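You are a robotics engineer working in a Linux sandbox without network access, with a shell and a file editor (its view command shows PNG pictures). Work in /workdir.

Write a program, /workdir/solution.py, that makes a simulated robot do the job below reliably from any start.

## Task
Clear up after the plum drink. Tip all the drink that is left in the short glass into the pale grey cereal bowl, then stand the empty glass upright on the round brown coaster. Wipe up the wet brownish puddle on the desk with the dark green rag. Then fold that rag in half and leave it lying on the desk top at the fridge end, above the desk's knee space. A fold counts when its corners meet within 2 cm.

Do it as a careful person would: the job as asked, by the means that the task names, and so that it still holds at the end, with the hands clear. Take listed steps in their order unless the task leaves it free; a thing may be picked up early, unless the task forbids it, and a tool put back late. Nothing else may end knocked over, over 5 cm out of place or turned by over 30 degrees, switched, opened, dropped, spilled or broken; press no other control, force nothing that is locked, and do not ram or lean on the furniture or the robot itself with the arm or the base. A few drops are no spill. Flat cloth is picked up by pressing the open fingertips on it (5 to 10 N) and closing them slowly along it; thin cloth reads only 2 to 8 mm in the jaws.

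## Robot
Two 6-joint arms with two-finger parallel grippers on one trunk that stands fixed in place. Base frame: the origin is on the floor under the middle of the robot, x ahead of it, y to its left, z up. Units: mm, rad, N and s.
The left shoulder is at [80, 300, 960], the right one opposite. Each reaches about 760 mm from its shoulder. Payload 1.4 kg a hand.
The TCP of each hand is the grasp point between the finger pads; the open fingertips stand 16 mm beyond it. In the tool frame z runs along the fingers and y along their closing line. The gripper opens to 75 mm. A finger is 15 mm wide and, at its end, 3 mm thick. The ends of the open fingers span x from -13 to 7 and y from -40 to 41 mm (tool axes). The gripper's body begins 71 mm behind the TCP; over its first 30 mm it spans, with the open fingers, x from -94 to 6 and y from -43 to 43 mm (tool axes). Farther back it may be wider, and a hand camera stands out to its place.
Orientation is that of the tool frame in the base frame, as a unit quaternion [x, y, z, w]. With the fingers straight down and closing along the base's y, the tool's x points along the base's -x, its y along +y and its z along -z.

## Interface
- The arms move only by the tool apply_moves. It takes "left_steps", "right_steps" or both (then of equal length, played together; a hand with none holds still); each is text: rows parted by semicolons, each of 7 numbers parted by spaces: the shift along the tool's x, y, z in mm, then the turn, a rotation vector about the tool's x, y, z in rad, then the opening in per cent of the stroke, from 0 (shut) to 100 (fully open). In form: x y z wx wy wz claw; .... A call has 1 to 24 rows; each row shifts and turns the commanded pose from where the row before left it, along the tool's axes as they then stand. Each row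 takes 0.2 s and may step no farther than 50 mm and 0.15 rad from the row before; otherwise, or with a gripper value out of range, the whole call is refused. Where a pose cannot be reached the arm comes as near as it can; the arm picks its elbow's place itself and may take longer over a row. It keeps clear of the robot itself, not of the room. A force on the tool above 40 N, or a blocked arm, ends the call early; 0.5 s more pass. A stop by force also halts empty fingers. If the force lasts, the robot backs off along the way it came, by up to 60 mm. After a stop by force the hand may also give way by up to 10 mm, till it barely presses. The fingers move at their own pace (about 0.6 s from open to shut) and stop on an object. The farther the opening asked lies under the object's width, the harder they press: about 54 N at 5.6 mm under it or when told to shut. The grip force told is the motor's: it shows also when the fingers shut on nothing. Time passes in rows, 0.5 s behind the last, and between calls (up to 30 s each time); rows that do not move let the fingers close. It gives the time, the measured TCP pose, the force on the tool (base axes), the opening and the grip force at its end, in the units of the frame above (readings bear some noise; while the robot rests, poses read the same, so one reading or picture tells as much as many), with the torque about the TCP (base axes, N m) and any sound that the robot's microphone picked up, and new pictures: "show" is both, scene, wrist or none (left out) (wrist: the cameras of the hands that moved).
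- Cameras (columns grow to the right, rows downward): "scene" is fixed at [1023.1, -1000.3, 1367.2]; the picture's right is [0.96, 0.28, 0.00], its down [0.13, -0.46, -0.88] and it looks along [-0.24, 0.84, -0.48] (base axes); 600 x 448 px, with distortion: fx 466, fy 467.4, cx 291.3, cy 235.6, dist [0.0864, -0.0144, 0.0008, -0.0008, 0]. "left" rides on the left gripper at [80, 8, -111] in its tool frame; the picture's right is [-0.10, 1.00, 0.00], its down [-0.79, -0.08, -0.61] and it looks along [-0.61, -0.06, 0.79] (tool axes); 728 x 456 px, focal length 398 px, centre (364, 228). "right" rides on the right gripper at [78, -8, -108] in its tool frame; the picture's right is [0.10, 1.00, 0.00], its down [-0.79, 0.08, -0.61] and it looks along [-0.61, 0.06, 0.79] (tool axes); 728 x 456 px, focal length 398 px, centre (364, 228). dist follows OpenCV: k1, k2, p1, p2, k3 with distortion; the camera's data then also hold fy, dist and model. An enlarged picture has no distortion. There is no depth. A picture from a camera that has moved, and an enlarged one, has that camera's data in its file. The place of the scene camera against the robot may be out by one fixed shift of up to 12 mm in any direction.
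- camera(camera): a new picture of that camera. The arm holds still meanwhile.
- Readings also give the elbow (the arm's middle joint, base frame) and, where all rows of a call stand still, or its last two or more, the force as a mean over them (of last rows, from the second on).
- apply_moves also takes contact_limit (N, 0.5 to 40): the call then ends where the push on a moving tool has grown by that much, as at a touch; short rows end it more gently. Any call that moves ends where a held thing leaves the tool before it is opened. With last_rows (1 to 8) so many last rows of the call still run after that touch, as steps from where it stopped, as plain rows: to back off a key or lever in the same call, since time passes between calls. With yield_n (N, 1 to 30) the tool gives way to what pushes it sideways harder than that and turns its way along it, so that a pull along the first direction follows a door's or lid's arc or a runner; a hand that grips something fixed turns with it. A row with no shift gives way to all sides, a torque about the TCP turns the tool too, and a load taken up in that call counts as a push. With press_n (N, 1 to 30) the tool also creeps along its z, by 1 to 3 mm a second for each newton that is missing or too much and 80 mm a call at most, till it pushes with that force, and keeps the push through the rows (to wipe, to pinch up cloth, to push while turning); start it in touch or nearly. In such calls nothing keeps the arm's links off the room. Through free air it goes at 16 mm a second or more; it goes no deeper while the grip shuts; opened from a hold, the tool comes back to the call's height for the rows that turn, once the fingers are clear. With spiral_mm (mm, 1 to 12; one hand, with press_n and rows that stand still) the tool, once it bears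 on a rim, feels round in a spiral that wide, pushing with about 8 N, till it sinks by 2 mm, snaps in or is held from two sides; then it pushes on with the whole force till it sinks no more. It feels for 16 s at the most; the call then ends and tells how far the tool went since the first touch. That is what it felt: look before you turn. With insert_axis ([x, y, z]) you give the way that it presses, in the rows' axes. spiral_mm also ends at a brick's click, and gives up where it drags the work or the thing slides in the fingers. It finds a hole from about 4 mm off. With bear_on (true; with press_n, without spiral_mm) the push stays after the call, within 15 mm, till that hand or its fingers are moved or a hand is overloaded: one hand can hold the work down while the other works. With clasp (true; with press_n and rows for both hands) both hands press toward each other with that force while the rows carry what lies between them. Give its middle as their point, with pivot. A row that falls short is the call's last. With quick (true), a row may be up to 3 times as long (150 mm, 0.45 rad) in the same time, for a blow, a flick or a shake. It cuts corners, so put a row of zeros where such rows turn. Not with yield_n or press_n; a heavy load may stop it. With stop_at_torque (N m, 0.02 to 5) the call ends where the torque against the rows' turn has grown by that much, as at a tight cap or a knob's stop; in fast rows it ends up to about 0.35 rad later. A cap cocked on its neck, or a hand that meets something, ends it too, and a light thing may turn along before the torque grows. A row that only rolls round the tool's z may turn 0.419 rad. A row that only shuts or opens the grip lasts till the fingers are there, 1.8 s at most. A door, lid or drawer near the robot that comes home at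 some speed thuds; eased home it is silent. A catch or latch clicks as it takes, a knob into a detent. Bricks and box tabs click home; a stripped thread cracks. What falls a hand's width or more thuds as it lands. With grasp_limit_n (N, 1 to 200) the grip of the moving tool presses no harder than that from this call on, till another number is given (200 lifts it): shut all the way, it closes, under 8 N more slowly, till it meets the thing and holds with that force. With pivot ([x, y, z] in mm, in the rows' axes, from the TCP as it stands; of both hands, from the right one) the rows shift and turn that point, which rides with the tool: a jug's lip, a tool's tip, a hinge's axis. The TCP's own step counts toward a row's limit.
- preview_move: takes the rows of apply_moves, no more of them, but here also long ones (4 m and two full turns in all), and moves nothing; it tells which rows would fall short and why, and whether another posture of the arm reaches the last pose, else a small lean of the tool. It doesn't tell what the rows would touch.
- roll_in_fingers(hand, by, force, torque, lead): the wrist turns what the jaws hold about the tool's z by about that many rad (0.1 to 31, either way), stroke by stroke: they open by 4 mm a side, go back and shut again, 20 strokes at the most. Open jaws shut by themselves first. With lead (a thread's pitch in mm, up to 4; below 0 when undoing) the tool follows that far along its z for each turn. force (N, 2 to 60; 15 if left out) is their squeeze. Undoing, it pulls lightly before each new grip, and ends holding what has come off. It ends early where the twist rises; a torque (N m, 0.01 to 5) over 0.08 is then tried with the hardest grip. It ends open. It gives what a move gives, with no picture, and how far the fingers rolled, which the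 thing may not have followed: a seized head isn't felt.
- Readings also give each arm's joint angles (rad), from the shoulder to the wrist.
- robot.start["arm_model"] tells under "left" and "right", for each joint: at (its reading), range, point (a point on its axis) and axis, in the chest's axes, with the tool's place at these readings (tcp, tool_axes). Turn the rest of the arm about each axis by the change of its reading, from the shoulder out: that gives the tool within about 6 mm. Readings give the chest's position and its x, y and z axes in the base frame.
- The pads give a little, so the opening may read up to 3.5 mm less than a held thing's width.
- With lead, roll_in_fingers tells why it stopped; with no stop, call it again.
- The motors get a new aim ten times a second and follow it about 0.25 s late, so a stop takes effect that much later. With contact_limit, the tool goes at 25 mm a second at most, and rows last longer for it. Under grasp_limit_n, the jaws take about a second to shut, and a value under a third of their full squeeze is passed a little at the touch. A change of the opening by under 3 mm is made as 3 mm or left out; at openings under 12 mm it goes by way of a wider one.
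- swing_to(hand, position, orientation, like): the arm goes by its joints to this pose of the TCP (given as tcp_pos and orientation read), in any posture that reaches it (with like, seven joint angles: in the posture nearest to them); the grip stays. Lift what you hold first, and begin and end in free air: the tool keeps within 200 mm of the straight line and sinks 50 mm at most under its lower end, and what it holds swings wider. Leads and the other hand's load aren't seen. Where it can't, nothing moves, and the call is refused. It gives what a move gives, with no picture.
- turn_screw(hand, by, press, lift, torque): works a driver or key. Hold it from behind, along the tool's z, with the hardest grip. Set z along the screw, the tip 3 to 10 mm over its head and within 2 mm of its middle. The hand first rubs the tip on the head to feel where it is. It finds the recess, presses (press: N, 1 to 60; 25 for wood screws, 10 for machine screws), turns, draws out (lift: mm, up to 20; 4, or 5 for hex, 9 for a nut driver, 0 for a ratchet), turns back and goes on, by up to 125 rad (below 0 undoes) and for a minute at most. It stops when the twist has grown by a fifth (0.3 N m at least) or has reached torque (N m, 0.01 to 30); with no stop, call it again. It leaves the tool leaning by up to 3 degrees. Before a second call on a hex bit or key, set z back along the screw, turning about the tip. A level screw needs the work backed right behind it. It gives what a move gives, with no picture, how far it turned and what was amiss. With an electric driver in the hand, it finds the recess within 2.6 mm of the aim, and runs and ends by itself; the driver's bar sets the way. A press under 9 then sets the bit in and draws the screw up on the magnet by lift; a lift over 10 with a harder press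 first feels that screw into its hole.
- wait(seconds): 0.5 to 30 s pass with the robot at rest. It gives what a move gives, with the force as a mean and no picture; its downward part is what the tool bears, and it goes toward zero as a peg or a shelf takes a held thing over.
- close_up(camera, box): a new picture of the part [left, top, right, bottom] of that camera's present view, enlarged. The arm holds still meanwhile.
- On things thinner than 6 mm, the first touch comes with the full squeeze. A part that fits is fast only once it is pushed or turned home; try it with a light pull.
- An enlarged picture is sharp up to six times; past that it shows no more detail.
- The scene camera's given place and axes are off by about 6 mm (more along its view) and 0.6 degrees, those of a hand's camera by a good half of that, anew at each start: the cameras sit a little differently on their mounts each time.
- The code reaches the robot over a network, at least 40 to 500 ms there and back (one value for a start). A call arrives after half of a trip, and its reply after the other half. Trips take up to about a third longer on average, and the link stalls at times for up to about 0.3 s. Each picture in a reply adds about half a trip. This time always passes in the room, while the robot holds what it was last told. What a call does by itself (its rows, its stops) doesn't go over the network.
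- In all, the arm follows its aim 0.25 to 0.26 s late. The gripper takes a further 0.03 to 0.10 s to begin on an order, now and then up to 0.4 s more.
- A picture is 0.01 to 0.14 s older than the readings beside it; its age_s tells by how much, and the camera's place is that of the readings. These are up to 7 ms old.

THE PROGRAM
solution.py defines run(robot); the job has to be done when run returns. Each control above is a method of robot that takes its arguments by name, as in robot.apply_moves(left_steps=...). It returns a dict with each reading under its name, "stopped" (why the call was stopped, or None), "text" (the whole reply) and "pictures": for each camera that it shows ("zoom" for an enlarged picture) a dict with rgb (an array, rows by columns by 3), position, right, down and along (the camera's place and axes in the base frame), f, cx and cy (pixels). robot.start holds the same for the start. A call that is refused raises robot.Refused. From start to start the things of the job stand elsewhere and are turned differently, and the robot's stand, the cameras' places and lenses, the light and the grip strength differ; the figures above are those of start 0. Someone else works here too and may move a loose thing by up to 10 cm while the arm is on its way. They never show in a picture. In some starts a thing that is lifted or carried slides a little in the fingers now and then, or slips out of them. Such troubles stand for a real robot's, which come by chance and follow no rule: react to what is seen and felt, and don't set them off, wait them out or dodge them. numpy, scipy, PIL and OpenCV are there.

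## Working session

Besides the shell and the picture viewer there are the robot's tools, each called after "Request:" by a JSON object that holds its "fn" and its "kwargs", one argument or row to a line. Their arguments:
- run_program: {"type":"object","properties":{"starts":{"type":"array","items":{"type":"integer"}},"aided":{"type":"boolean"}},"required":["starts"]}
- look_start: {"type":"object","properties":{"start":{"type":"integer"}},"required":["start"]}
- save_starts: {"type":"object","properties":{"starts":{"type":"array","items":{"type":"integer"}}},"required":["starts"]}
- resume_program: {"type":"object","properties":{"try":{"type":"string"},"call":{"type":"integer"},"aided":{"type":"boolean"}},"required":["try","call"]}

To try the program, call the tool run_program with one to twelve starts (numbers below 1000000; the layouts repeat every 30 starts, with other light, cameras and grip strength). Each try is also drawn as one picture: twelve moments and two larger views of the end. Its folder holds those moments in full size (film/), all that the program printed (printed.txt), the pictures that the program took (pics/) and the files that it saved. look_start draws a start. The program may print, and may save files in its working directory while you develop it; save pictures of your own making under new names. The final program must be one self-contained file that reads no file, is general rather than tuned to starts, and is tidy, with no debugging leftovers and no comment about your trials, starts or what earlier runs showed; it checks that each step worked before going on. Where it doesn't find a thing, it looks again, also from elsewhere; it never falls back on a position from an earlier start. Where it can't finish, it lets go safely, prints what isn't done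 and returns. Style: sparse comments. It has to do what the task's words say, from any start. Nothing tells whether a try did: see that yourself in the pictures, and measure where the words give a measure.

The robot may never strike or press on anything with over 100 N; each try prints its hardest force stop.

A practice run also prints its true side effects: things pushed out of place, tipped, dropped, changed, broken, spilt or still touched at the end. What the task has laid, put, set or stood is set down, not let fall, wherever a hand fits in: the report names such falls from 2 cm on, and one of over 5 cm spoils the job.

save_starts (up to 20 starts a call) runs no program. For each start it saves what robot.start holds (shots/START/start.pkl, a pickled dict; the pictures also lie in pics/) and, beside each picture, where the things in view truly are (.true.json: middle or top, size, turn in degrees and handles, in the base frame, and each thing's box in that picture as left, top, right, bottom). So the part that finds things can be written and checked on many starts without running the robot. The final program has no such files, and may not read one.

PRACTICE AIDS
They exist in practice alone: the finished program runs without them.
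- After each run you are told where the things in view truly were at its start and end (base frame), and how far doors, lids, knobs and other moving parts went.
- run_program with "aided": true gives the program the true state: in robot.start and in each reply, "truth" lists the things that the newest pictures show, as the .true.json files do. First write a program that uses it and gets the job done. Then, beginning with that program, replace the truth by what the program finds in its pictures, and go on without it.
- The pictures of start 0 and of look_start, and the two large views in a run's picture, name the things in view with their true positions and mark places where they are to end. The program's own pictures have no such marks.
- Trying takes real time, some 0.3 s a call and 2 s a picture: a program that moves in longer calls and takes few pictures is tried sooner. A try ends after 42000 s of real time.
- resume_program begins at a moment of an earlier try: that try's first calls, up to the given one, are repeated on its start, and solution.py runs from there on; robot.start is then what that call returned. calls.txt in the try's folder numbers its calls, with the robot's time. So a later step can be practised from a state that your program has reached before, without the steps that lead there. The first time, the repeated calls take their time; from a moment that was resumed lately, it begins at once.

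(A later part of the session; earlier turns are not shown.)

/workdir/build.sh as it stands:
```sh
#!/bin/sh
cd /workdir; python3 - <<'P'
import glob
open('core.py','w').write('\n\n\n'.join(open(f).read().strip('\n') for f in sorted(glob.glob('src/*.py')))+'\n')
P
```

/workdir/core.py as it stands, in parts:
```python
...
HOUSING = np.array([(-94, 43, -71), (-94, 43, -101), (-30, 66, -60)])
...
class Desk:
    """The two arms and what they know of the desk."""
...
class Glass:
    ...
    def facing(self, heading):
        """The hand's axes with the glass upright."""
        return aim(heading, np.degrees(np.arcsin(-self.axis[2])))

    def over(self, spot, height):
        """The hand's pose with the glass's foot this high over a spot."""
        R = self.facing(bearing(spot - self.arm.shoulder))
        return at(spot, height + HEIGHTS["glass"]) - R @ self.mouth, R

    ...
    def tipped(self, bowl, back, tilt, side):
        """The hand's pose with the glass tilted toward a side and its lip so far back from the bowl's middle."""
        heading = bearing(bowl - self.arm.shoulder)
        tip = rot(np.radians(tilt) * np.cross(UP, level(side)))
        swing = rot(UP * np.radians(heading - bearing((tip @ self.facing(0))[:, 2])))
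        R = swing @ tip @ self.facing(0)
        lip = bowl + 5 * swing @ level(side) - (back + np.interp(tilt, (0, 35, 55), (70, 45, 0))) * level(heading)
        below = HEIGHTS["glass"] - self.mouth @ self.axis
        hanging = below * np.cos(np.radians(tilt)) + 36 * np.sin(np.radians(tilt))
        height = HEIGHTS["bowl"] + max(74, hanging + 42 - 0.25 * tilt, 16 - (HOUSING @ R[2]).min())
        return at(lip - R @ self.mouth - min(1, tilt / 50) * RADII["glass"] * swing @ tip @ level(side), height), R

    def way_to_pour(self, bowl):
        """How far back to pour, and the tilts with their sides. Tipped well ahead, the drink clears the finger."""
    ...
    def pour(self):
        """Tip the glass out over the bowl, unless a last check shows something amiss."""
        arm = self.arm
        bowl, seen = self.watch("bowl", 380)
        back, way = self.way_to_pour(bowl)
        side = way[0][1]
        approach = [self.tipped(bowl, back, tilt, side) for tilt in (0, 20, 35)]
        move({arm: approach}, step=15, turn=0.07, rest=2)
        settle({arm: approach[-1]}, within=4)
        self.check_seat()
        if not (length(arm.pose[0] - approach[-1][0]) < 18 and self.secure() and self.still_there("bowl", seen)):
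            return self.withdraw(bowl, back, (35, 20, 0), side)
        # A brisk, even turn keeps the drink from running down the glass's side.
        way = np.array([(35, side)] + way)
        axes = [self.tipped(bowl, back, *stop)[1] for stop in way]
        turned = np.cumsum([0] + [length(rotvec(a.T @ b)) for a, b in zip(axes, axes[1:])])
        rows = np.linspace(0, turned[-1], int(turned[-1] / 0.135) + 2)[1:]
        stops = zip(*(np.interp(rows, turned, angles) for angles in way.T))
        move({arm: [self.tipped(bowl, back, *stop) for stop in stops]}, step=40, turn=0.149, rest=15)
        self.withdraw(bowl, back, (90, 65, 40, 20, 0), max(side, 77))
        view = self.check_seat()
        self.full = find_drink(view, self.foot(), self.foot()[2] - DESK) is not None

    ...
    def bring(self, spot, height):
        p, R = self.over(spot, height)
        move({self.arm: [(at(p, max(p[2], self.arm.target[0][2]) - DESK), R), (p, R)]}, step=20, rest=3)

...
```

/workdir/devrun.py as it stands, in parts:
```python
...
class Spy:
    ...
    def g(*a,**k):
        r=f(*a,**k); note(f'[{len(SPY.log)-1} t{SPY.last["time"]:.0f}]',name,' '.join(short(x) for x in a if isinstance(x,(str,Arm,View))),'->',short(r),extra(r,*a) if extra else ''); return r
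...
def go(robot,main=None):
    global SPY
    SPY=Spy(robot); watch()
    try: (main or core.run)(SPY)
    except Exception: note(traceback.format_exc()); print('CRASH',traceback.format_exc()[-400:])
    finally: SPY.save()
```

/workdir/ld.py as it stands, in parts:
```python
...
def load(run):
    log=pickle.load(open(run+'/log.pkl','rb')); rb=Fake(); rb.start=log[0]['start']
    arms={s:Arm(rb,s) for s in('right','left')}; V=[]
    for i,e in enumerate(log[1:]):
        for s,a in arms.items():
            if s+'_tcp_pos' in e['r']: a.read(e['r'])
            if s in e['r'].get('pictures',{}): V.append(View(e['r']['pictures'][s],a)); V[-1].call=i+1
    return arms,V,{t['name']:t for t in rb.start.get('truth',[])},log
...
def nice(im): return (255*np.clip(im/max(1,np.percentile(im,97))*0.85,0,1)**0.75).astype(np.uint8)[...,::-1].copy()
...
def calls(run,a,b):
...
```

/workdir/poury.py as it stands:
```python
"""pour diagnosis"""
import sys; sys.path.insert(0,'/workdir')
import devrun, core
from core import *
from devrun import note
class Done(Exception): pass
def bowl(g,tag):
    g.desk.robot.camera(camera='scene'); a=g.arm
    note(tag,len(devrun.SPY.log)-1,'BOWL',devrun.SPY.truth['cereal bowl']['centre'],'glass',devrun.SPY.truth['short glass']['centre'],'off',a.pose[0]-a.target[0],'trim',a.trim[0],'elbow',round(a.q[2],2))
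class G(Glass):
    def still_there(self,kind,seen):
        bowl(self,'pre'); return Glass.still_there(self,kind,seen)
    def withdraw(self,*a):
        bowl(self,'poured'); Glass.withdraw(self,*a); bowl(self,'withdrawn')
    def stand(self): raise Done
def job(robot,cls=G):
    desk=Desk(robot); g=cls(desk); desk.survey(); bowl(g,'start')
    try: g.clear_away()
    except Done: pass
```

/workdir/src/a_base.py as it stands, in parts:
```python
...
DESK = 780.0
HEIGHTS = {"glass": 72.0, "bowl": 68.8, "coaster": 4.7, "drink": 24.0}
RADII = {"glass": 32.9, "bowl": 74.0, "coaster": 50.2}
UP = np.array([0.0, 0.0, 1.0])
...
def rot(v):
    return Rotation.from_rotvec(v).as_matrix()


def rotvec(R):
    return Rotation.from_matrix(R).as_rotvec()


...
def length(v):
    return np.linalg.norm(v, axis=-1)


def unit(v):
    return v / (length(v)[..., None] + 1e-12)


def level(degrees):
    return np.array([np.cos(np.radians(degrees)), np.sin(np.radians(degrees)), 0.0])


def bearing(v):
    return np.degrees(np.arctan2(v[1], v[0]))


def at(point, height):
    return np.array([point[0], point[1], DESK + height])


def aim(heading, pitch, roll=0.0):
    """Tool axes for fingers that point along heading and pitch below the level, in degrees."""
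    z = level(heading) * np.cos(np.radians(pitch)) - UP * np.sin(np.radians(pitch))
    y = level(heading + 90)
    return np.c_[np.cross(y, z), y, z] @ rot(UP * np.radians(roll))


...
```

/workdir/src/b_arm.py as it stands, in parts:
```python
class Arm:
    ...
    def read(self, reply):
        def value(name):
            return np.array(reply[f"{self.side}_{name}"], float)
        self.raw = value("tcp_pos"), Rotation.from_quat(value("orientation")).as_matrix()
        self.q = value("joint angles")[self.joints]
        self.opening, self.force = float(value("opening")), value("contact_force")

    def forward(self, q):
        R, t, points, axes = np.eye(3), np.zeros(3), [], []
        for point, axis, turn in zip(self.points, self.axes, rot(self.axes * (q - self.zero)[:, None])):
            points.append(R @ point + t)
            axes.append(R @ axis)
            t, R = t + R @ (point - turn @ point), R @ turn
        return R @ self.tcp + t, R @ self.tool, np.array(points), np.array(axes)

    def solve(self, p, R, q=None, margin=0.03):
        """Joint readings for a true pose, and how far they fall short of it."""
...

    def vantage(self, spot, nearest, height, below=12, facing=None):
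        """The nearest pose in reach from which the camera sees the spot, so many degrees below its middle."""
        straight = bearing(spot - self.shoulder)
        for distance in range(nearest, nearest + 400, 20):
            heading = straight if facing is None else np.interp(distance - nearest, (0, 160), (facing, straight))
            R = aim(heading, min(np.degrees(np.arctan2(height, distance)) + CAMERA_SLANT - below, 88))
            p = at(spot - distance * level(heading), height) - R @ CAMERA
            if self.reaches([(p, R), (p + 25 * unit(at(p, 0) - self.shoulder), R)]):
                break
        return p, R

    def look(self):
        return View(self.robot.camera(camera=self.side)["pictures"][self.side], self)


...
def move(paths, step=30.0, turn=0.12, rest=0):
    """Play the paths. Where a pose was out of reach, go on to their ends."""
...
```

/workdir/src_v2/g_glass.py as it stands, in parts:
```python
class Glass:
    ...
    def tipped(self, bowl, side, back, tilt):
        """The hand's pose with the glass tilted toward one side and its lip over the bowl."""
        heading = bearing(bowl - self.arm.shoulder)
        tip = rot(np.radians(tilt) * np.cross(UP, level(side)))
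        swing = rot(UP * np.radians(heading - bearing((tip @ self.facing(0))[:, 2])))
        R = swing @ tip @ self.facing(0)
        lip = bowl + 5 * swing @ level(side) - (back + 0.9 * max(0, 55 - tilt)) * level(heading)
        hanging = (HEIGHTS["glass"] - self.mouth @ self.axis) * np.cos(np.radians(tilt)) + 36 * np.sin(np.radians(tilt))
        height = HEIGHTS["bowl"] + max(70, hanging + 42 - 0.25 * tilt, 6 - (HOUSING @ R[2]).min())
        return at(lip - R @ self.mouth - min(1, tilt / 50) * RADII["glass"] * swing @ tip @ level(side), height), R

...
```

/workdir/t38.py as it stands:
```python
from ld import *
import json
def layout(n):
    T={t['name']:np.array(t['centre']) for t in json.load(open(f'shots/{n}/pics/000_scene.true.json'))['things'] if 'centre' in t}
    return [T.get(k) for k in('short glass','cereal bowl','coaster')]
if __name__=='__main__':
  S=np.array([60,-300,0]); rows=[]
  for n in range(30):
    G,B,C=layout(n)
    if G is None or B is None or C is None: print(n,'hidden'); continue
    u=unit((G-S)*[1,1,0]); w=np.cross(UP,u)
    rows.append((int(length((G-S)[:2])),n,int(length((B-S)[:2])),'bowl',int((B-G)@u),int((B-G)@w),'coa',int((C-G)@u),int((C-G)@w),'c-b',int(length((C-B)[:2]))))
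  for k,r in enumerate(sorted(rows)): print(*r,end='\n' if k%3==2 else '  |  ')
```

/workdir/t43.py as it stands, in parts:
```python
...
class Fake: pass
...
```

```bash
cd /workdir; cat > t75.py <<'P'
from t38 import *
np.set_printoptions(precision=0)
rb=Fake(); rb.start=pickle.load(open('shots/1/start.pkl','rb')); d=Desk(rb)
class G(Glass):
    knots=((0,35,55),(70,45,0)); low=74
    def tipped(self,bowl,back,tilt,side):
        heading = bearing(bowl - self.arm.shoulder)
        tip = rot(np.radians(tilt) * np.cross(UP, level(side)))
        swing = rot(UP * np.radians(heading - bearing((tip @ self.facing(0))[:, 2])))
        R = swing @ tip @ self.facing(0)
        lip = bowl + 5 * swing @ level(side) - (back + np.interp(tilt, *self.knots)) * level(heading)
        below = HEIGHTS["glass"] - self.mouth @ self.axis
        hanging = below * np.cos(np.radians(tilt)) + 36 * np.sin(np.radians(tilt))
        height = HEIGHTS["bowl"] + max(self.low, hanging + 42 - 0.25 * tilt, 16 - (HOUSING @ R[2]).min())
        self.arm_lip=self.mouth+R.T@(RADII["glass"] * swing @ tip @ level(side))
        return at(lip - R @ self.mouth - min(1, tilt / 50) * RADII["glass"] * swing @ tip @ level(side), height), R
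delta=np.array([3,18,11,12,3,7])*1e-3
def sim(g,B,s0):
    back,way=g.way_to_pour(B); way=np.array([(35,way[0][1])]+way); a=g.arm; q=a.q; state=np.array(s0,float); out=[]
    for t in np.arange(35,way[-1,0]+.1,2):
        p,R=g.tipped(B,back,t,np.interp(t,*way.T)); q2=a.solve(p,R,q)[0]
        if t>35: state=np.clip(state+(q2-q)/delta,-1,1)
        q=q2; p2,R2=a.forward(q-delta*(state-s0))[:2]; lip=p2+R2@g.arm_lip
        out.append((t,(p2+HOUSING@R2.T)[:,2].min()-DESK-68.8,lip[2]-DESK-68.8,(lip-B)@unit(B-a.shoulder),p2[2]-p[2],q[1],q[2]))
    return back,way,np.array(out)
if __name__=='__main__':
  for name,kw in (('now',{}),('B',dict(knots=((0,35,85),(70,50,0)))),('B68',dict(knots=((0,35,85),(70,50,0)),low=68)),('C',dict(knots=((0,35,75),(70,45,0)),low=70))):
    print(name); g=G(d); g.__dict__.update(kw); R=aim(0,33); g.axis=R[2]; g.mouth=R.T@np.array([8,0,30.])
    for n in (21,27,23,8,3,0,10):
        B=at(layout(n)[1],0); g.arm.q=g.arm.solve(*g.over(at((690,-300),0),115))[0]
        back,way,o=sim(g,B,np.array([0,1,0,0,0,0.])); k=[10,15,20,25,30]
        print(' ',n,int(length(B-g.arm.shoulder)),'back',back,way[1:,1],'clear',round(o[:,1].min()),'at',o[o[:,1].argmin(),0],'lip z',o[k,2],'lip x',o[k,3],'dip',round(o[:,4].min()),'elb',round(o[:,6].min(),2))
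P
python3 t75.py
```

```text
now
  21 699 back 0 [71 65 65 65 65 65 65 71 80] clear 6 at 95.0 lip z [64. 44. 25. 18. 16.] lip x [-4. -3. -5. -5. -5.] dip -23 elb 0.64
  27 724 back 0 [86 77 71 65 65 65 65 74 80] clear -3 at 105.0 lip z [64. 58. 45. 18. 12.] lip x [-5. -1. -2. -5. -5.] dip -24 elb 0.62
  23 742 back 10 [89 83 77 68 65 65 65 74 80] clear -4 at 105.0 lip z [65. 54. 44. 22. 12.] lip x [-15. -13. -12. -15. -15.] dip -24 elb 0.6
  8 763 back 30 [92 83 77 68 65 65 65 74 80] clear -4 at 105.0 lip z [65. 58. 49. 24. 12.] lip x [-35. -32. -31. -35. -35.] dip -24 elb 0.63
  3 755 back 20 [92 86 77 71 65 65 65 74 80] clear -4 at 105.0 lip z [65. 57. 47. 21. 12.] lip x [-25. -22. -22. -25. -25.] dip -24 elb 0.61
  0 730 back 0 [89 83 74 68 65 65 65 74 80] clear -4 at 105.0 lip z [65. 59. 47. 18. 12.] lip x [-5. -1. -2. -5. -5.] dip -24 elb 0.62
  10 615 back 0 [65 65 65 65 65 65 65 71 80] clear 15 at 113.0 lip z [63. 53. 42. 41. 37.] lip x [-6. -2. -2. -1. -1.] dip -7 elb 1.36
B
  21 699 back 0 [65 65 65 65 65 65 65 71 80] clear 14 at 113.0 lip z [72. 58. 49. 43. 37.] lip x [-32. -22. -12.  -2.  -2.] dip -7 elb 0.86
  27 724 back 0 [68 68 65 65 65 65 65 74 80] clear 4 at 105.0 lip z [72. 57. 46. 43. 21.] lip x [-32. -23. -13.  -2.  -4.] dip -15 elb 0.57
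  23 742 back 0 [77 77 74 71 65 65 65 74 80] clear -4 at 105.0 lip z [73. 57. 40. 34. 12.] lip x [-32. -23. -16.  -5.  -6.] dip -24 elb 0.57
  8 763 back 10 [83 83 80 80 74 65 65 74 80] clear -5 at 105.0 lip z [74. 57. 46. 37. 21.] lip x [-42. -33. -24. -14. -14.] dip -24 elb 0.55
  3 755 back 0 [86 83 83 80 77 65 65 74 80] clear -5 at 105.0 lip z [74. 56. 41. 34. 26.] lip x [-32. -24. -15.  -5.  -2.] dip -24 elb 0.57
  0 730 back 0 [71 71 68 65 65 65 65 74 80] clear -4 at 105.0 lip z [73. 57. 41. 43. 12.] lip x [-32. -23. -15.  -3.  -5.] dip -24 elb 0.57
  10 615 back 0 [65 65 65 65 65 65 65 71 80] clear 15 at 113.0 lip z [70. 58. 49. 42. 37.] lip x [-32. -21. -11.  -1.  -1.] dip -7 elb 1.53
B68
  21 699 back 0 [65 65 65 65 65 65 65 71 80] clear 14 at 113.0 lip z [72. 58. 44. 37. 31.] lip x [-32. -22. -12.  -2.  -2.] dip -7 elb 0.86
  27 724 back 0 [68 68 65 65 65 65 65 74 80] clear -1 at 105.0 lip z [72. 57. 43. 37. 17.] lip x [-32. -23. -12.  -2.  -4.] dip -20 elb 0.57
  23 742 back 0 [77 77 74 71 65 65 65 74 80] clear -5 at 99.0 lip z [73. 57. 35. 28.  6.] lip x [-32. -23. -16.  -5.  -6.] dip -24 elb 0.57
  8 763 back 10 [83 83 80 80 74 65 65 74 80] clear -6 at 99.0 lip z [74. 57. 43. 31. 15.] lip x [-42. -33. -23. -14. -15.] dip -24 elb 0.55
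  3 755 back 0 [86 83 83 80 77 65 65 74 80] clear -5 at 105.0 lip z [74. 56. 37. 29. 20.] lip x [-32. -24. -15.  -5.  -3.] dip -24 elb 0.57
  0 730 back 0 [71 71 68 65 65 65 65 74 80] clear -4 at 99.0 lip z [73. 57. 42. 37.  9.] lip x [-32. -23. -13.  -2.  -5.] dip -24 elb 0.57
  10 615 back 0 [65 65 65 65 65 65 65 71 80] clear 15 at 113.0 lip z [70. 58. 44. 36. 31.] lip x [-32. -21. -11.  -1.  -1.] dip -7 elb 1.53
C
  21 699 back 0 [65 65 65 65 65 65 65 71 80] clear 5 at 95.0 lip z [69. 58. 45. 19. 14.] lip x [-25. -13.  -2.  -4.  -4.] dip -21 elb 0.77
  27 724 back 0 [74 71 68 65 65 65 65 74 80] clear -4 at 105.0 lip z [73. 49. 36. 14.  8.] lip x [-24. -17.  -6.  -5.  -5.] dip -24 elb 0.62
  23 742 back 0 [83 80 80 74 65 65 65 74 80] clear -5 at 99.0 lip z [74. 55. 42. 30.  8.] lip x [-25. -15.  -3.  -2.  -6.] dip -24 elb 0.6
  8 763 back 10 [89 89 89 86 74 65 65 74 80] clear -5 at 105.0 lip z [72. 61. 38. 33. 14.] lip x [-35. -24. -15. -12. -14.] dip -24 elb 0.58
  3 755 back 0 [92 89 92 89 77 65 65 74 80] clear -5 at 105.0 lip z [70. 58. 38. 32. 16.] lip x [-26. -15.  -5.  -2.  -4.] dip -24 elb 0.57
  0 730 back 0 [77 74 71 68 65 65 65 74 80] clear -4 at 99.0 lip z [73. 50. 36. 14.  8.] lip x [-24. -17.  -6.  -5.  -6.] dip -24 elb 0.6
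  10 615 back 0 [65 65 65 65 65 65 65 71 80] clear 15 at 113.0 lip z [67. 58. 45. 38. 33.] lip x [-26. -12.  -1.  -1.  -1.] dip -7 elb 1.49
```

```bash
cd /workdir; cat > t76.py <<'P'
from t75 import *
def sim(g,B,s0,gain,play,delta):
    back,way=g.way_to_pour(B); way=np.array([(35,way[0][1])]+way); a=g.arm; q=qn=a.q; state=np.array(s0,float); out=[]; slack=0
    axes = [g.tipped(B, back, *stop)[1] for stop in way]
    turned = np.cumsum([0] + [length(rotvec(a.T @ b)) for a, b in zip(axes, axes[1:])])
    rows = np.linspace(0, turned[-1], int(turned[-1] / 0.135) + 2)
    for t,side in zip(*(np.interp(rows, turned, angles) for angles in way.T)):
        p,R=g.tipped(B,back,t,side); last,qn=qn,a.solve(p,R,qn)[0]
        if t>35: slack=np.clip(slack+gain*(last[1]-qn[1]),0,play)
        q2=a.solve(p+slack*UP,R,q)[0]
        if t>35: state=np.clip(state+(q2-q)/delta,-1,1)
        q=q2; p2,R2=a.forward(q-delta*(state-s0))[:2]; lip=p2+R2@g.arm_lip
        out.append((t,(p2+HOUSING@R2.T)[:,2].min()-DESK-68.8,lip[2]-DESK-68.8,slack,p2[2]-p[2],q[1],q[2]))
    return back,way,np.array(out)
for gain,play,low,k in ((0,0,74,1),(1500,22,70,1),(1500,22,70,1.3),(1500,22,70,.7),(800,22,70,1)):
    print(gain,play,low,k); g=G(d); g.low=low; R=aim(0,33); g.axis=R[2]; g.mouth=R.T@np.array([8,0,30.])
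    for n in (21,27,8,10):
        B=at(layout(n)[1],0); g.arm.q=g.arm.solve(*g.over(at((690,-300),0),115))[0]
        back,way,o=sim(g,B,np.array([0,1,0,0,0,0.]),gain,play,delta*k)
        print(' ',n,'clear',round(o[:,1].min()),'lip z',o[3:,2],'raise',o[3:,3],'err',o[3:,4])
print(o[3:,0])
P
python3 t76.py
```

```text
0 0 74 1
  21 clear 7 lip z [67. 62. 51. 27. 23. 18. 14. 20. 34. 52. 53.] raise [0. 0. 0. 0. 0. 0. 0. 0. 0. 0. 0.] err [ -5.  -3.  -5. -23. -23. -23. -23. -14.  -7.   2.  -7.]
  27 clear -2 lip z [63. 61. 53. 53. 37. 18. 14. 10. 19. 51. 52.] raise [0. 0. 0. 0. 0. 0. 0. 0. 0. 0. 0.] err [ -8.  -3.  -3.   4.  -8. -23. -24. -24. -21.   2.  -8.]
  8 clear -4 lip z [63. 60. 59. 56. 46. 27. 14. 10. 16. 49. 52.] raise [0. 0. 0. 0. 0. 0. 0. 0. 0. 0. 0.] err [ -8.  -3.   4.   7.   1. -14. -24. -24. -24.   1.  -8.]
  10 clear 12 lip z [66. 67. 56. 47. 43. 42. 38. 35. 42. 51. 55.] raise [0. 0. 0. 0. 0. 0. 0. 0. 0. 0. 0.] err [-7.  2. -1. -2. -2.  2.  2.  1.  1.  1. -5.]
1500 22 70 1
  21 clear 10 lip z [67. 62. 64. 47. 41. 36. 33. 34. 42. 52. 53.] raise [ 0.  0. 16. 22. 22. 22. 22.  3.  0.  0.  0.] err [-5. -3.  7. -1. -1. -1. -1.  4.  2.  2. -7.]
  27 clear 10 lip z [63. 61. 53. 53. 49. 36. 32. 28. 39. 51. 52.] raise [ 0.  0.  0.  2. 17. 22. 22. 22. 22.  0.  0.] err [-8. -3. -3.  6.  8. -1. -1. -2. -1.  2. -8.]
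  8 clear 10 lip z [63. 60. 59. 53. 43. 41. 32. 28. 38. 51. 52.] raise [ 0.  0.  0.  0.  0. 22. 22. 22. 22.  0.  0.] err [-8. -3.  4.  8.  1.  3. -2. -2. -2.  2. -8.]
  10 clear 12 lip z [66. 67. 57. 47. 43. 38. 34. 31. 42. 51. 55.] raise [0. 0. 7. 5. 0. 0. 0. 0. 0. 0. 0.] err [-7.  2.  0. -0.  2.  2.  2.  1.  1.  1. -5.]
1500 22 70 1.3
  21 clear 11 lip z [66. 61. 63. 41. 34. 30. 26. 35. 43. 52. 53.] raise [ 0.  0. 16. 22. 22. 22. 22.  3.  0.  0.  0.] err [-6. -4.  6. -7. -7. -7. -7.  5.  2.  2. -7.]
  27 clear 11 lip z [61. 60. 52. 52. 49. 29. 25. 21. 32. 52. 53.] raise [ 0.  0.  0.  2. 17. 22. 22. 22. 22.  0.  0.] err [-10.  -4.  -4.   6.   8.  -9.  -9.  -9.  -8.   3.  -7.]
  8 clear 10 lip z [61. 60. 58. 56. 45. 36. 25. 21. 31. 52. 52.] raise [ 0.  0.  0.  0.  0. 22. 22. 22. 22.  0.  0.] err [-11.  -4.   3.  10.   3.  -1.  -9.  -9.  -9.   3.  -8.]
  10 clear 13 lip z [64. 68. 57. 48. 43. 39. 35. 32. 42. 52. 55.] raise [0. 0. 7. 5. 0. 0. 0. 0. 0. 0. 0.] err [-9.  3.  1.  0.  2.  2.  2.  2.  2.  1. -5.]
1500 22 70 0.7
  21 clear 12 lip z [68. 62. 65. 54. 47. 43. 39. 34. 42. 51. 55.] raise [ 0.  0. 16. 22. 22. 22. 22.  3.  0.  0.  0.] err [-4. -2.  8.  6.  6.  6.  6.  4.  1.  1. -5.]
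  27 clear 12 lip z [65. 62. 53. 51. 47. 43. 39. 35. 46. 50. 55.] raise [ 0.  0.  0.  2. 17. 22. 22. 22. 22.  0.  0.] err [-6. -2. -2.  4.  5.  6.  6.  5.  6.  2. -6.]
  8 clear 12 lip z [65. 61. 60. 51. 40. 46. 39. 35. 45. 50. 55.] raise [ 0.  0.  0.  0.  0. 22. 22. 22. 22.  0.  0.] err [-6. -2.  5.  5. -1.  9.  5.  5.  5.  2. -6.]
  10 clear 12 lip z [68. 66. 56. 46. 42. 38. 34. 31. 41. 51. 56.] raise [0. 0. 7. 5. 0. 0. 0. 0. 0. 0. 0.] err [-5.  2. -1. -1.  1.  1.  1.  1.  1.  1. -5.]
800 22 70 1
  21 clear 10 lip z [67. 62. 62. 47. 41. 36. 33. 38. 50. 52. 53.] raise [ 0.  0.  9. 22. 22. 22. 22. 12. 10.  0.  0.] err [-5. -3.  5. -1. -1. -1. -1.  8. 10.  2. -7.]
  27 clear 10 lip z [63. 61. 53. 52. 43. 36. 32. 28. 39. 51. 52.] raise [ 0.  0.  0.  1.  9. 22. 22. 22. 22.  0.  0.] err [-8. -3. -3.  5.  2. -1. -1. -2. -1.  2. -8.]
  8 clear 10 lip z [63. 60. 59. 53. 43. 33. 32. 28. 38. 51. 52.] raise [ 0.  0.  0.  0.  0. 18. 22. 22. 22.  0.  0.] err [-8. -3.  4.  8.  1. -4. -2. -2. -2.  2. -8.]
  10 clear 12 lip z [66. 67. 56. 47. 43. 38. 34. 31. 42. 51. 55.] raise [0. 0. 4. 3. 0. 0. 0. 0. 0. 0. 0.] err [-7.  2. -0. -0.  2.  2.  2.  1.  1.  1. -5.]
[ 53.  59.  65.  71.  78.  85.  92.  99. 106. 111. 114.]
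```

```bash
cd /workdir; python3 - <<'P'
s=open('src/b_arm.py').read()
s=s.replace('''    def vantage(self''','''    def borne_up(self, poses):
        """The poses, raised where the shoulder turns back upward, for its friction then lets the hand sag."""
        q, extra, raised = self.solve(*self.target)[0], 0.0, []
        for p, R in poses:
            last, q = q, self.solve(p, R, q)[0]
            extra = np.clip(extra + 800 * (last[1] - q[1]), 0, 22)
            raised.append((p + extra * UP, R))
        return raised

    def vantage(self''',1)
open('src/b_arm.py','w').write(s)
s=open('src/g_glass.py').read()
s=s.replace('max(74, hanging','max(70, hanging')
s=s.replace('''move({arm: [self.tipped(bowl, back, *stop) for stop in stops]}, step=40''','''move({arm: arm.borne_up(self.tipped(bowl, back, *stop) for stop in stops)}, step=40''')
open('src/g_glass.py','w').write(s)
s=open('poury.py').read()
s=s.replace('''    except Done: pass
''','''    except Done: pass
    g.bring(desk.places['coaster'],130)
    v=desk.look(desk.left,desk.left.vantage(desk.places['bowl']-(70,0,0),200,300,below=6))
    from ld import top,nice
    b=desk.places['bowl']; im=nice(top(v,v.rgb,b[0]-220,b[0]+200,b[1]-200,b[1]+220,s=1.3)); cv2.imwrite('top.png',im)
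''')
open('poury.py','w').write(s)
P
./build.sh; diff core.py sol_031.py; cat > solution.py <<'P'
import sys; sys.path.insert(0,'/workdir')
import devrun, poury
def run(robot): devrun.go(robot,poury.job)
P
```

```text
175,183d174
<     def borne_up(self, poses):
<         """The poses, raised where the shoulder turns back upward, for its friction then lets the hand sag."""
<         q, extra, raised = self.solve(*self.target)[0], 0.0, []
<         for p, R in poses:
<             last, q = q, self.solve(p, R, q)[0]
<             extra = np.clip(extra + 800 * (last[1] - q[1]), 0, 22)
<             raised.append((p + extra * UP, R))
<         return raised
< 
887c878
<         height = HEIGHTS["bowl"] + max(70, hanging + 42 - 0.25 * tilt, 16 - (HOUSING @ R[2]).min())
---
>         height = HEIGHTS["bowl"] + max(74, hanging + 42 - 0.25 * tilt, 16 - (HOUSING @ R[2]).min())
934c925
<         move({arm: arm.borne_up(self.tipped(bowl, back, *stop) for stop in stops)}, step=40, turn=0.149, rest=15)
---
>         move({arm: [self.tipped(bowl, back, *stop) for stop in stops]}, step=40, turn=0.149, rest=15)
```

Request:
{"fn": "run_program", "kwargs": {
  "starts": [141,147,143,128,93,100],
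  "aided": true
}}

```text
start 141: the program ran to its end; ended at 87 s after 54 calls; force stops 0; side effects: glass is still touched; picture: runs/035_start141/film.png
truly, at the start (base frame, mm): short glass middle [663.0, -280.0, 816.0], turned -119.0 degrees; cereal bowl middle [731.0, -104.0, 814.0], turned 102.0 degrees; coaster middle [503.0, -271.0, 783.0], turned 105.0 degrees; green rag middle [553.0, 209.0, 787.0], its own corners [[446.0, 281.0, 783.0], [449.0, 266.0, 790.0], [626.0, 300.0, 790.0], [625.0, 303.0, 783.0]], 53% lying open; desk top fridge end top [790.0, -90.0, 780.0], turned -90.0 degrees; wide desk drawer middle [652.0, -76.0, 670.0], slid to 0.0 (shut 0.0, open 340.0)
truly, at the end (base frame, mm): short glass middle [506.0, -272.0, 950.0], turned -118.0 degrees; cereal bowl middle [731.0, -104.0, 814.0], turned 102.0 degrees; coaster middle [503.0, -271.0, 783.0], turned 105.0 degrees; green rag middle [553.0, 209.0, 787.0], its own corners [[446.0, 281.0, 783.0], [449.0, 266.0, 790.0], [626.0, 300.0, 790.0], [625.0, 303.0, 783.0]], 53% lying open; desk top fridge end top [790.0, -90.0, 780.0], turned -90.0 degrees; wide desk drawer middle [652.0, -76.0, 670.0], slid to 0.0 (shut 0.0, open 340.0)
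truly, parts that move: wide desk drawer slides from 0 (shut) to 340 (open) mm: 0 at the start, 0 to 0 on the way, 0 at the end; top desk drawer slides from 0 (shut) to 340 (open) mm: 0 at the start, 0 to 0 on the way, 0 at the end; chair seat turns from 0 (shut) to 360 (open) degrees: 0 at the start, 0 to 0 on the way, 0 at the end

start 147: the program ran to its end; ended at 122 s after 65 calls; force stops 0; side effects: glass is still touched; picture: runs/035_start147/film.png
truly, at the start (base frame, mm): short glass middle [800.0, -295.0, 816.0], turned -93.0 degrees; cereal bowl middle [759.0, -110.0, 814.0], turned 91.0 degrees; coaster middle [550.0, -333.0, 783.0], turned -30.0 degrees; green rag middle [553.0, 209.0, 787.0], its own corners [[446.0, 281.0, 783.0], [449.0, 266.0, 790.0], [626.0, 300.0, 790.0], [625.0, 303.0, 783.0]], 53% lying open; desk top fridge end top [790.0, -90.0, 780.0], turned -90.0 degrees; wide desk drawer middle [652.0, -76.0, 670.0], slid to 0.0 (shut 0.0, open 340.0)
truly, at the end (base frame, mm): short glass middle [556.0, -333.0, 957.0], turned -98.0 degrees; cereal bowl middle [760.0, -110.0, 814.0], turned 92.0 degrees; coaster middle [550.0, -333.0, 783.0], turned -30.0 degrees; green rag middle [553.0, 209.0, 787.0], its own corners [[446.0, 281.0, 783.0], [449.0, 266.0, 790.0], [626.0, 300.0, 790.0], [625.0, 303.0, 783.0]], 53% lying open; wide desk drawer middle [652.0, -76.0, 670.0], slid to 0.0 (shut 0.0, open 340.0); blue rag middle [843.0, -621.0, 804.0], its own corners [[834.0, -584.0, 783.0], [784.0, -686.0, 783.0], [915.0, -665.0, 786.0], [817.0, -512.0, 783.0]], 31% lying open
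truly, parts that move: wide desk drawer slides from 0 (shut) to 340 (open) mm: 0 at the start, 0 to 0 on the way, 0 at the end

start 143: the program ran to its end; ended at 99 s after 55 calls; force stops 0; side effects: glass is still touched; picture: runs/035_start143/film.png
truly, at the start (base frame, mm): short glass middle [702.0, -304.0, 816.0], turned 9.0 degrees; cereal bowl middle [783.0, -132.0, 814.0], turned 40.0 degrees; coaster middle [522.0, -287.0, 783.0], turned 131.0 degrees; green rag middle [553.0, 209.0, 787.0], its own corners [[446.0, 281.0, 783.0], [449.0, 266.0, 790.0], [626.0, 300.0, 790.0], [625.0, 303.0, 783.0]], 53% lying open; desk top fridge end top [790.0, -90.0, 780.0], turned -90.0 degrees; wide desk drawer middle [652.0, -76.0, 670.0], slid to 0.0 (shut 0.0, open 340.0)
truly, at the end (base frame, mm): short glass middle [524.0, -290.0, 955.0], turned 5.0 degrees; cereal bowl middle [784.0, -132.0, 814.0], turned 40.0 degrees; coaster middle [522.0, -287.0, 783.0], turned 131.0 degrees; green rag middle [553.0, 209.0, 787.0], its own corners [[446.0, 281.0, 783.0], [449.0, 266.0, 790.0], [626.0, 300.0, 790.0], [625.0, 303.0, 783.0]], 53% lying open; desk top fridge end top [790.0, -90.0, 780.0], turned -90.0 degrees; wide desk drawer middle [652.0, -76.0, 670.0], slid to 0.0 (shut 0.0, open 340.0)
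truly, parts that move: wide desk drawer slides from 0 (shut) to 340 (open) mm: 0 at the start, 0 to 0 on the way, 0 at the end

start 128: the program ran to its end; ended at 117 s after 74 calls; force stops 0; side effects: glass is still touched; picture: runs/035_start128/film.png
truly, at the start (base frame, mm): short glass middle [806.0, -302.0, 816.0], turned 132.0 degrees; cereal bowl middle [800.0, -113.0, 814.0], turned 151.0 degrees; coaster middle [560.0, -284.0, 783.0], turned 13.0 degrees; green rag middle [553.0, 209.0, 787.0], its own corners [[446.0, 281.0, 783.0], [449.0, 266.0, 790.0], [626.0, 300.0, 790.0], [625.0, 303.0, 783.0]], 53% lying open; wide desk drawer middle [652.0, -76.0, 670.0], slid to 0.0 (shut 0.0, open 340.0)
truly, at the end (base frame, mm): short glass middle [565.0, -279.0, 953.0], turned 134.0 degrees; cereal bowl middle [800.0, -113.0, 814.0], turned 151.0 degrees; coaster middle [560.0, -284.0, 783.0], turned 13.0 degrees; green rag middle [553.0, 209.0, 787.0], its own corners [[446.0, 281.0, 783.0], [449.0, 266.0, 790.0], [626.0, 300.0, 790.0], [625.0, 303.0, 783.0]], 53% lying open; desk top fridge end top [790.0, -90.0, 780.0], turned -90.0 degrees; wide desk drawer middle [652.0, -76.0, 670.0], slid to 0.0 (shut 0.0, open 340.0)
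truly, parts that move: wide desk drawer slides from 0 (shut) to 340 (open) mm: 0 at the start, 0 to 0 on the way, 0 at the end; top desk drawer slides from 0 (shut) to 340 (open) mm: 0 at the start, 0 to 0 on the way, 0 at the end

start 93: the program ran to its end; ended at 106 s after 62 calls; force stops 0; side effects: glass tipped; spilled 49 ml or g; something was spilt; picture: runs/035_start93/film.png
truly, at the start (base frame, mm): short glass middle [688.0, -297.0, 816.0], turned 52.0 degrees; cereal bowl middle [770.0, -42.0, 814.0], turned -162.0 degrees; coaster middle [537.0, -182.0, 783.0], turned -160.0 degrees; green rag middle [553.0, 209.0, 787.0], its own corners [[446.0, 281.0, 783.0], [449.0, 266.0, 790.0], [626.0, 300.0, 790.0], [625.0, 303.0, 783.0]], 53% lying open; desk top fridge end top [790.0, -90.0, 780.0], turned -90.0 degrees; wide desk drawer middle [652.0, -76.0, 670.0], slid to 0.0 (shut 0.0, open 340.0)
truly, at the end (base frame, mm): short glass middle [564.0, -172.0, 821.0], turned 97.0 degrees; cereal bowl middle [770.0, -42.0, 814.0], turned -162.0 degrees; coaster middle [535.0, -182.0, 783.0], turned -160.0 degrees; green rag middle [553.0, 209.0, 787.0], its own corners [[446.0, 281.0, 783.0], [449.0, 266.0, 790.0], [626.0, 300.0, 790.0], [625.0, 303.0, 783.0]], 53% lying open; desk top fridge end top [790.0, -90.0, 780.0], turned -90.0 degrees; wide desk drawer middle [652.0, -76.0, 670.0], slid to 0.0 (shut 0.0, open 340.0)
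truly, parts that move: wide desk drawer slides from 0 (shut) to 340 (open) mm: 0 at the start, 0 to 0 on the way, 0 at the end
The glass slipped from the fingers. Some drink may be spilt.
CRASH "time"]:.0f}]',name,' '.join(short(x) for x in a if isinstance(x,(str,Arm,View))),'->',short(r),extra(r,*a) if extra else ''); return r
  File "/workdir/core.py", line 807, in take
    spot = desk.locate(arm, "glass", *((290, 190) if self.full else (230, 210)))
  File "/workdir/core.py", line 782, in locate
    raise Unfinished(f"the {kind} was not found")
core.Unfinished: the glass was not found

start 100: the program ran to its end; ended at 89 s after 55 calls; force stops 0; side effects: glass is still touched; picture: runs/035_start100/film.png
truly, at the start (base frame, mm): short glass middle [762.0, -409.0, 816.0], turned -149.0 degrees; cereal bowl middle [659.0, -160.0, 814.0], turned -177.0 degrees; coaster middle [518.0, -395.0, 783.0], turned 114.0 degrees; green rag middle [553.0, 159.0, 787.0], its own corners [[446.0, 231.0, 783.0], [449.0, 216.0, 790.0], [626.0, 250.0, 790.0], [625.0, 253.0, 783.0]], 53% lying open; desk top fridge end top [790.0, -140.0, 780.0], turned -90.0 degrees; top desk drawer middle [656.0, -719.0, 672.0], slid to 0.0 (shut 0.0, open 340.0)
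truly, at the end (base frame, mm): short glass middle [525.0, -394.0, 956.0], turned -152.0 degrees; cereal bowl middle [659.0, -160.0, 814.0], turned -177.0 degrees; coaster middle [518.0, -395.0, 783.0], turned 114.0 degrees; green rag middle [553.0, 159.0, 787.0], its own corners [[446.0, 231.0, 783.0], [449.0, 216.0, 790.0], [626.0, 250.0, 790.0], [625.0, 253.0, 783.0]], 53% lying open; desk top fridge end top [790.0, -140.0, 780.0], turned -90.0 degrees; wide desk drawer middle [652.0, -126.0, 670.0], slid to 0.0 (shut 0.0, open 340.0)
truly, parts that move: top desk drawer slides from 0 (shut) to 340 (open) mm: 0 at the start, 0 to 0 on the way, 0 at the end; wide desk drawer slides from 0 (shut) to 340 (open) mm: 0 at the start, 0 to 0 on the way, 0 at the end
```

```bash
cd /workdir; cp sol_031.py solution.py; cut -c1-280 runs/035_start93/notes.txt | head -40; python3 - <<'P'
from ld import *
calls('runs/035_start93',25,48)
P
for s in 141 147 143 128 100; do echo == $s; grep -E "BOWL|STOP|REACH|SOUND" runs/035_start$s/notes.txt | cut -c1-200; done
```

```text
places {'glass': [692.0, -300.0], 'bowl': [775.0, -44.0], 'coaster': [541.0, -185.0], 'puddle': [555.0, 19.0]}
offset [ 4.2 -2.4  0. ]
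[22 t26] desk_edges  -> (444.7,322.8) 
start 24 BOWL [770.0, -42.0, 814.0] glass [688.0, -297.0, 816.0] off [ 1.   3.2 -5.8] trim [0. 0. 0.] elbow 1.4
[26 t45] find_place rightview glass -> [ 691.4 -298.6  780. ] score 0.00 true [ 692.2 -299.4  816. ]
[32 t52] find_drink rightview -> [ 692.7 -299.4  780. ] true [ 692.2 -299.4  816. ]
[37 t60] take  -> None open 67.8 trim [-5.5  0.8 -8.8] mouth [-30.4   0.  -10.1] foot [ 691.4 -299.7  780. ] full True true [ 692.2 -298.4  816. ] tilt 0
[43 t69] find_place leftview bowl -> [774.6 -44.1 780. ] score 0.00 true [774.2 -44.4 814. ]
[43 t69] way_to_pour  -> (30,list9) open 67.8 trim [ 9.1  0.7 33.5] mouth [-32.1   0.5  -9.4] foot [ 691.8 -299.   893. ] full True true [ 691.2 -298.4  927. ] tilt 1
  STOP 44 stopped in row 11 (right hand): the held thing left the tool; the commanded pose is now the measured one
  SOUND 44 heard thud
[48 t81] find_place rightview glass -> None score 0.00 true [ 568.2 -174.4  821. ]
[50 t84] find_place rightview glass -> None score 0.00 true [ 568.2 -174.4  821. ]
[52 t88] find_place rightview glass -> None score 0.00 true [ 568.2 -174.4  821. ]
[54 t91] find_place rightview glass -> None score 0.00 true [ 568.2 -174.4  821. ]
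[56 t95] find_place rightview glass -> None score 0.00 true [ 568.2 -174.4  821. ]
[58 t98] find_place rightview glass -> None score 0.00 true [ 568.2 -174.4  821. ]
[60 t102] find_place rightview glass -> None score 0.00 true [ 568.2 -174.4  821. ]
[62 t105] find_place rightview glass -> None score 0.00 true [ 568.2 -174.4  821. ]
Traceback (most recent call last):
  File "/workdir/devrun.py", line 66, in go
    try: (main or core.run)(SPY)
         ~~~~~~~~~~~~~~~~~~^^^^^
  File "/workdir/poury.py", line 18, in job
    try: g.clear_away()
         ~~~~~~~~~~~~^^
  File "/workdir/core.py", line 989, in clear_away
    self.take()
    ~~~~~~~~~^^
  File "/workdir/devrun.py", line 46, in g
    r=f(*a,**k); note(f'[{len(SPY.log)-1} t{SPY.last["time"]:.0f}]',name,' '.join(short(x) for x in a if isinstance(x,(str,Arm,View))),'->',short(r),extra(r,*a) if extra else ''); return r
  File "/workdir/core.py", line 807, in take
    spot = desk.locate(arm, "glass", *((290, 190) if self.full else (230, 210)))
  File "/workdir/core.py", line 782, in locate
    raise Unfinished(f"the {kind} was not found")
core.Unfinished: the glass was not found

25 r 10 t 45.2 [522.3, -297.8, 918.2] h/p 2 61 F [-1.2, -0.6, 0.9] o 75.0 0.1  []
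26 camera {'camera': 'right'}
27 r 8 t 47.9 [607.6, -298.0, 831.6] h/p 1 35 F [-0.3, -0.6, 1.4] o 75.0 0.1  []
28 r 3 t 49.2 [606.2, -295.5, 807.8] h/p 1 37 F [-3.6, -0.6, 1.8] o 75.0 0.0  []
29 r 2 t 50.3 [609.3, -295.2, 811.0] h/p 1 36 F [-1.1, 0.3, 1.5] o 75.0 0.1  []
30 r 2 t 51.4 [609.4, -295.3, 811.0] h/p 1 36 F [-1.9, -0.8, 0.8] o 75.0 0.1  []
31 r 2 t 52.5 [609.5, -295.3, 811.0] h/p 1 36 F [-2.5, 0.6, 0.6] o 75.0 0.0  []
32 camera {'camera': 'right'}
33 r 2 t 53.9 [609.5, -295.9, 811.2] h/p 1 36 F [-2.5, -0.1, -0.9] o 75.0 0.1  []
34 r 10 t 56.6 [684.3, -295.3, 817.4] h/p 1 35 F [-5.7, 0.3, 0.4] o 75.0 0.0  []
35 r 2 t 57.7 [682.9, -295.0, 816.1] h/p 1 35 F [-0.3, -0.5, 0.9] o 75.0 0.1  []
36 r 2 t 58.8 [679.0, -295.0, 811.0] h/p 1 36 F [-0.2, -1.2, 1.8] o 75.0 0.0  []
37 r 2 t 60.1 [678.7, -296.1, 811.2] h/p 1 36 F [-1.2, -0.2, 1.1] o 67.8 57.2  []
38 r 11 t 63.0 [663.1, -295.7, 904.4] h/p 1 42 F [-0.7, -0.8, -5.3] o 67.8 57.6  []
39 r 4 t 64.5 [677.6, -295.4, 921.9] h/p 1 37 F [-6.1, -0.2, -4.8] o 67.8 56.8  []
40 r 2 t 65.6 [678.7, -295.7, 923.4] h/p 1 37 F [3.3, 0.4, -3.0] o 67.8 57.1  []
41 camera {'camera': 'right'}
42 l 12 t 69.2 [501.7, 87.3, 1010.8] h/p -24 60 F [-5.0, 2.8, -3.2] o 75.0 0.0  []
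43 camera {'camera': 'left'}
44 r 24 t 73.3 [677.5, -141.0, 959.6] h/p 15 31 F [0.3, -0.4, 0.3] o 0.0 44.2 stopped in row 11 (right hand): the held []
45 r 2 t 75.0 [677.6, -141.2, 959.5] h/p 14 31 F [-0.1, -0.1, 0.3] o 75.0 0.0  []
46 r 10 t 77.7 [638.2, -151.9, 1034.5] h/p 14 31 F [6.5, 1.3, 1.7] o 75.0 0.1  []
47 r 11 t 80.6 [529.5, -179.9, 916.3] h/p 16 61 F [0.7, 0.6, 0.8] o 75.0 0.0  []
48 camera {'camera': 'right'}
== 141
start 24 BOWL [731.0, -104.0, 814.0] glass [663.0, -280.0, 816.0] off [ 0.7  1.3 -5.2] trim [0. 0. 0.] elbow 1.38
pre 44 BOWL [731.0, -104.0, 814.0] glass [703.0, -145.0, 929.0] off [ 0.6 -0.   1.8] trim [ 8.8 -0.4 13.9] elbow 0.98
poured 48 BOWL [731.0, -104.0, 814.0] glass [754.0, -117.0, 940.0] off [10.6 -3.1 -9.8] trim [ 8.8 -0.4 13.9] elbow 1.19
withdrawn 50 BOWL [731.0, -104.0, 814.0] glass [653.0, -128.0, 946.0] off [  4.   -5.2 -11.9] trim [ 8.8 -0.4 13.9] elbow 1.27
== 147
start 24 BOWL [759.0, -110.0, 814.0] glass [800.0, -295.0, 816.0] off [ 0.   2.5 -6. ] trim [0. 0. 0.] elbow 1.4
pre 55 BOWL [759.0, -110.0, 814.0] glass [733.0, -149.0, 927.0] off [ 0.1  0.6 -2.1] trim [11.  -0.3 20.6] elbow 0.94
poured 59 BOWL [760.0, -110.0, 814.0] glass [785.0, -121.0, 950.0] off [13.7 -2.3  0.8] trim [11.  -0.3 20.6] elbow 0.92
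withdrawn 61 BOWL [760.0, -110.0, 814.0] glass [685.0, -132.0, 953.0] off [ 5.9 -3.9 -6.6] trim [11.  -0.3 20.6] elbow 1.02
== 143
start 24 BOWL [783.0, -132.0, 814.0] glass [702.0, -304.0, 816.0] off [ 0.9  0.7 -5.7] trim [0. 0. 0.] elbow 1.38
pre 45 BOWL [783.0, -132.0, 814.0] glass [749.0, -169.0, 927.0] off [-0.2  0.2 -2.1] trim [ 8.1 -2.3 19.5] elbow 0.96
poured 49 BOWL [784.0, -132.0, 814.0] glass [800.0, -143.0, 949.0] off [13.3 -2.9 -5.2] trim [ 8.1 -2.3 19.5] elbow 0.83
withdrawn 51 BOWL [784.0, -132.0, 814.0] glass [701.0, -154.0, 953.0] off [ 4.9 -4.2 -7. ] trim [ 8.1 -2.3 19.5] elbow 1.0
== 128
start 24 BOWL [800.0, -113.0, 814.0] glass [806.0, -302.0, 816.0] off [ 1.7  1.  -3.1] trim [0. 0. 0.] elbow 1.4
pre 64 BOWL [800.0, -113.0, 814.0] glass [749.0, -157.0, 930.0] off [2.1 1.1 2.8] trim [ 9.4  1.3 18.5] elbow 0.93
poured 68 BOWL [800.0, -113.0, 814.0] glass [793.0, -132.0, 948.0] off [10.3 -2.   4.4] trim [ 9.4  1.3 18.5] elbow 0.98
withdrawn 70 BOWL [800.0, -113.0, 814.0] glass [694.0, -139.0, 948.0] off [ 6.1 -2.6 -8.8] trim [ 9.4  1.3 18.5] elbow 1.07
== 100
start 24 BOWL [659.0, -160.0, 814.0] glass [762.0, -409.0, 816.0] off [ 1.4  0.2 -2. ] trim [0. 0. 0.] elbow 1.42
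pre 44 BOWL [659.0, -160.0, 814.0] glass [624.0, -203.0, 927.0] off [2.1 0.2 1.2] trim [14.6  0.1 17.3] elbow 1.63
poured 48 BOWL [659.0, -160.0, 814.0] glass [686.0, -175.0, 941.0] off [13.7 -1.6 -1.2] trim [14.6  0.1 17.3] elbow 1.85
withdrawn 51 BOWL [659.0, -160.0, 814.0] glass [585.0, -177.0, 956.0] off [ 8.3 -1.6 -3.2] trim [14.6  0.1 17.3] elbow 1.85
```

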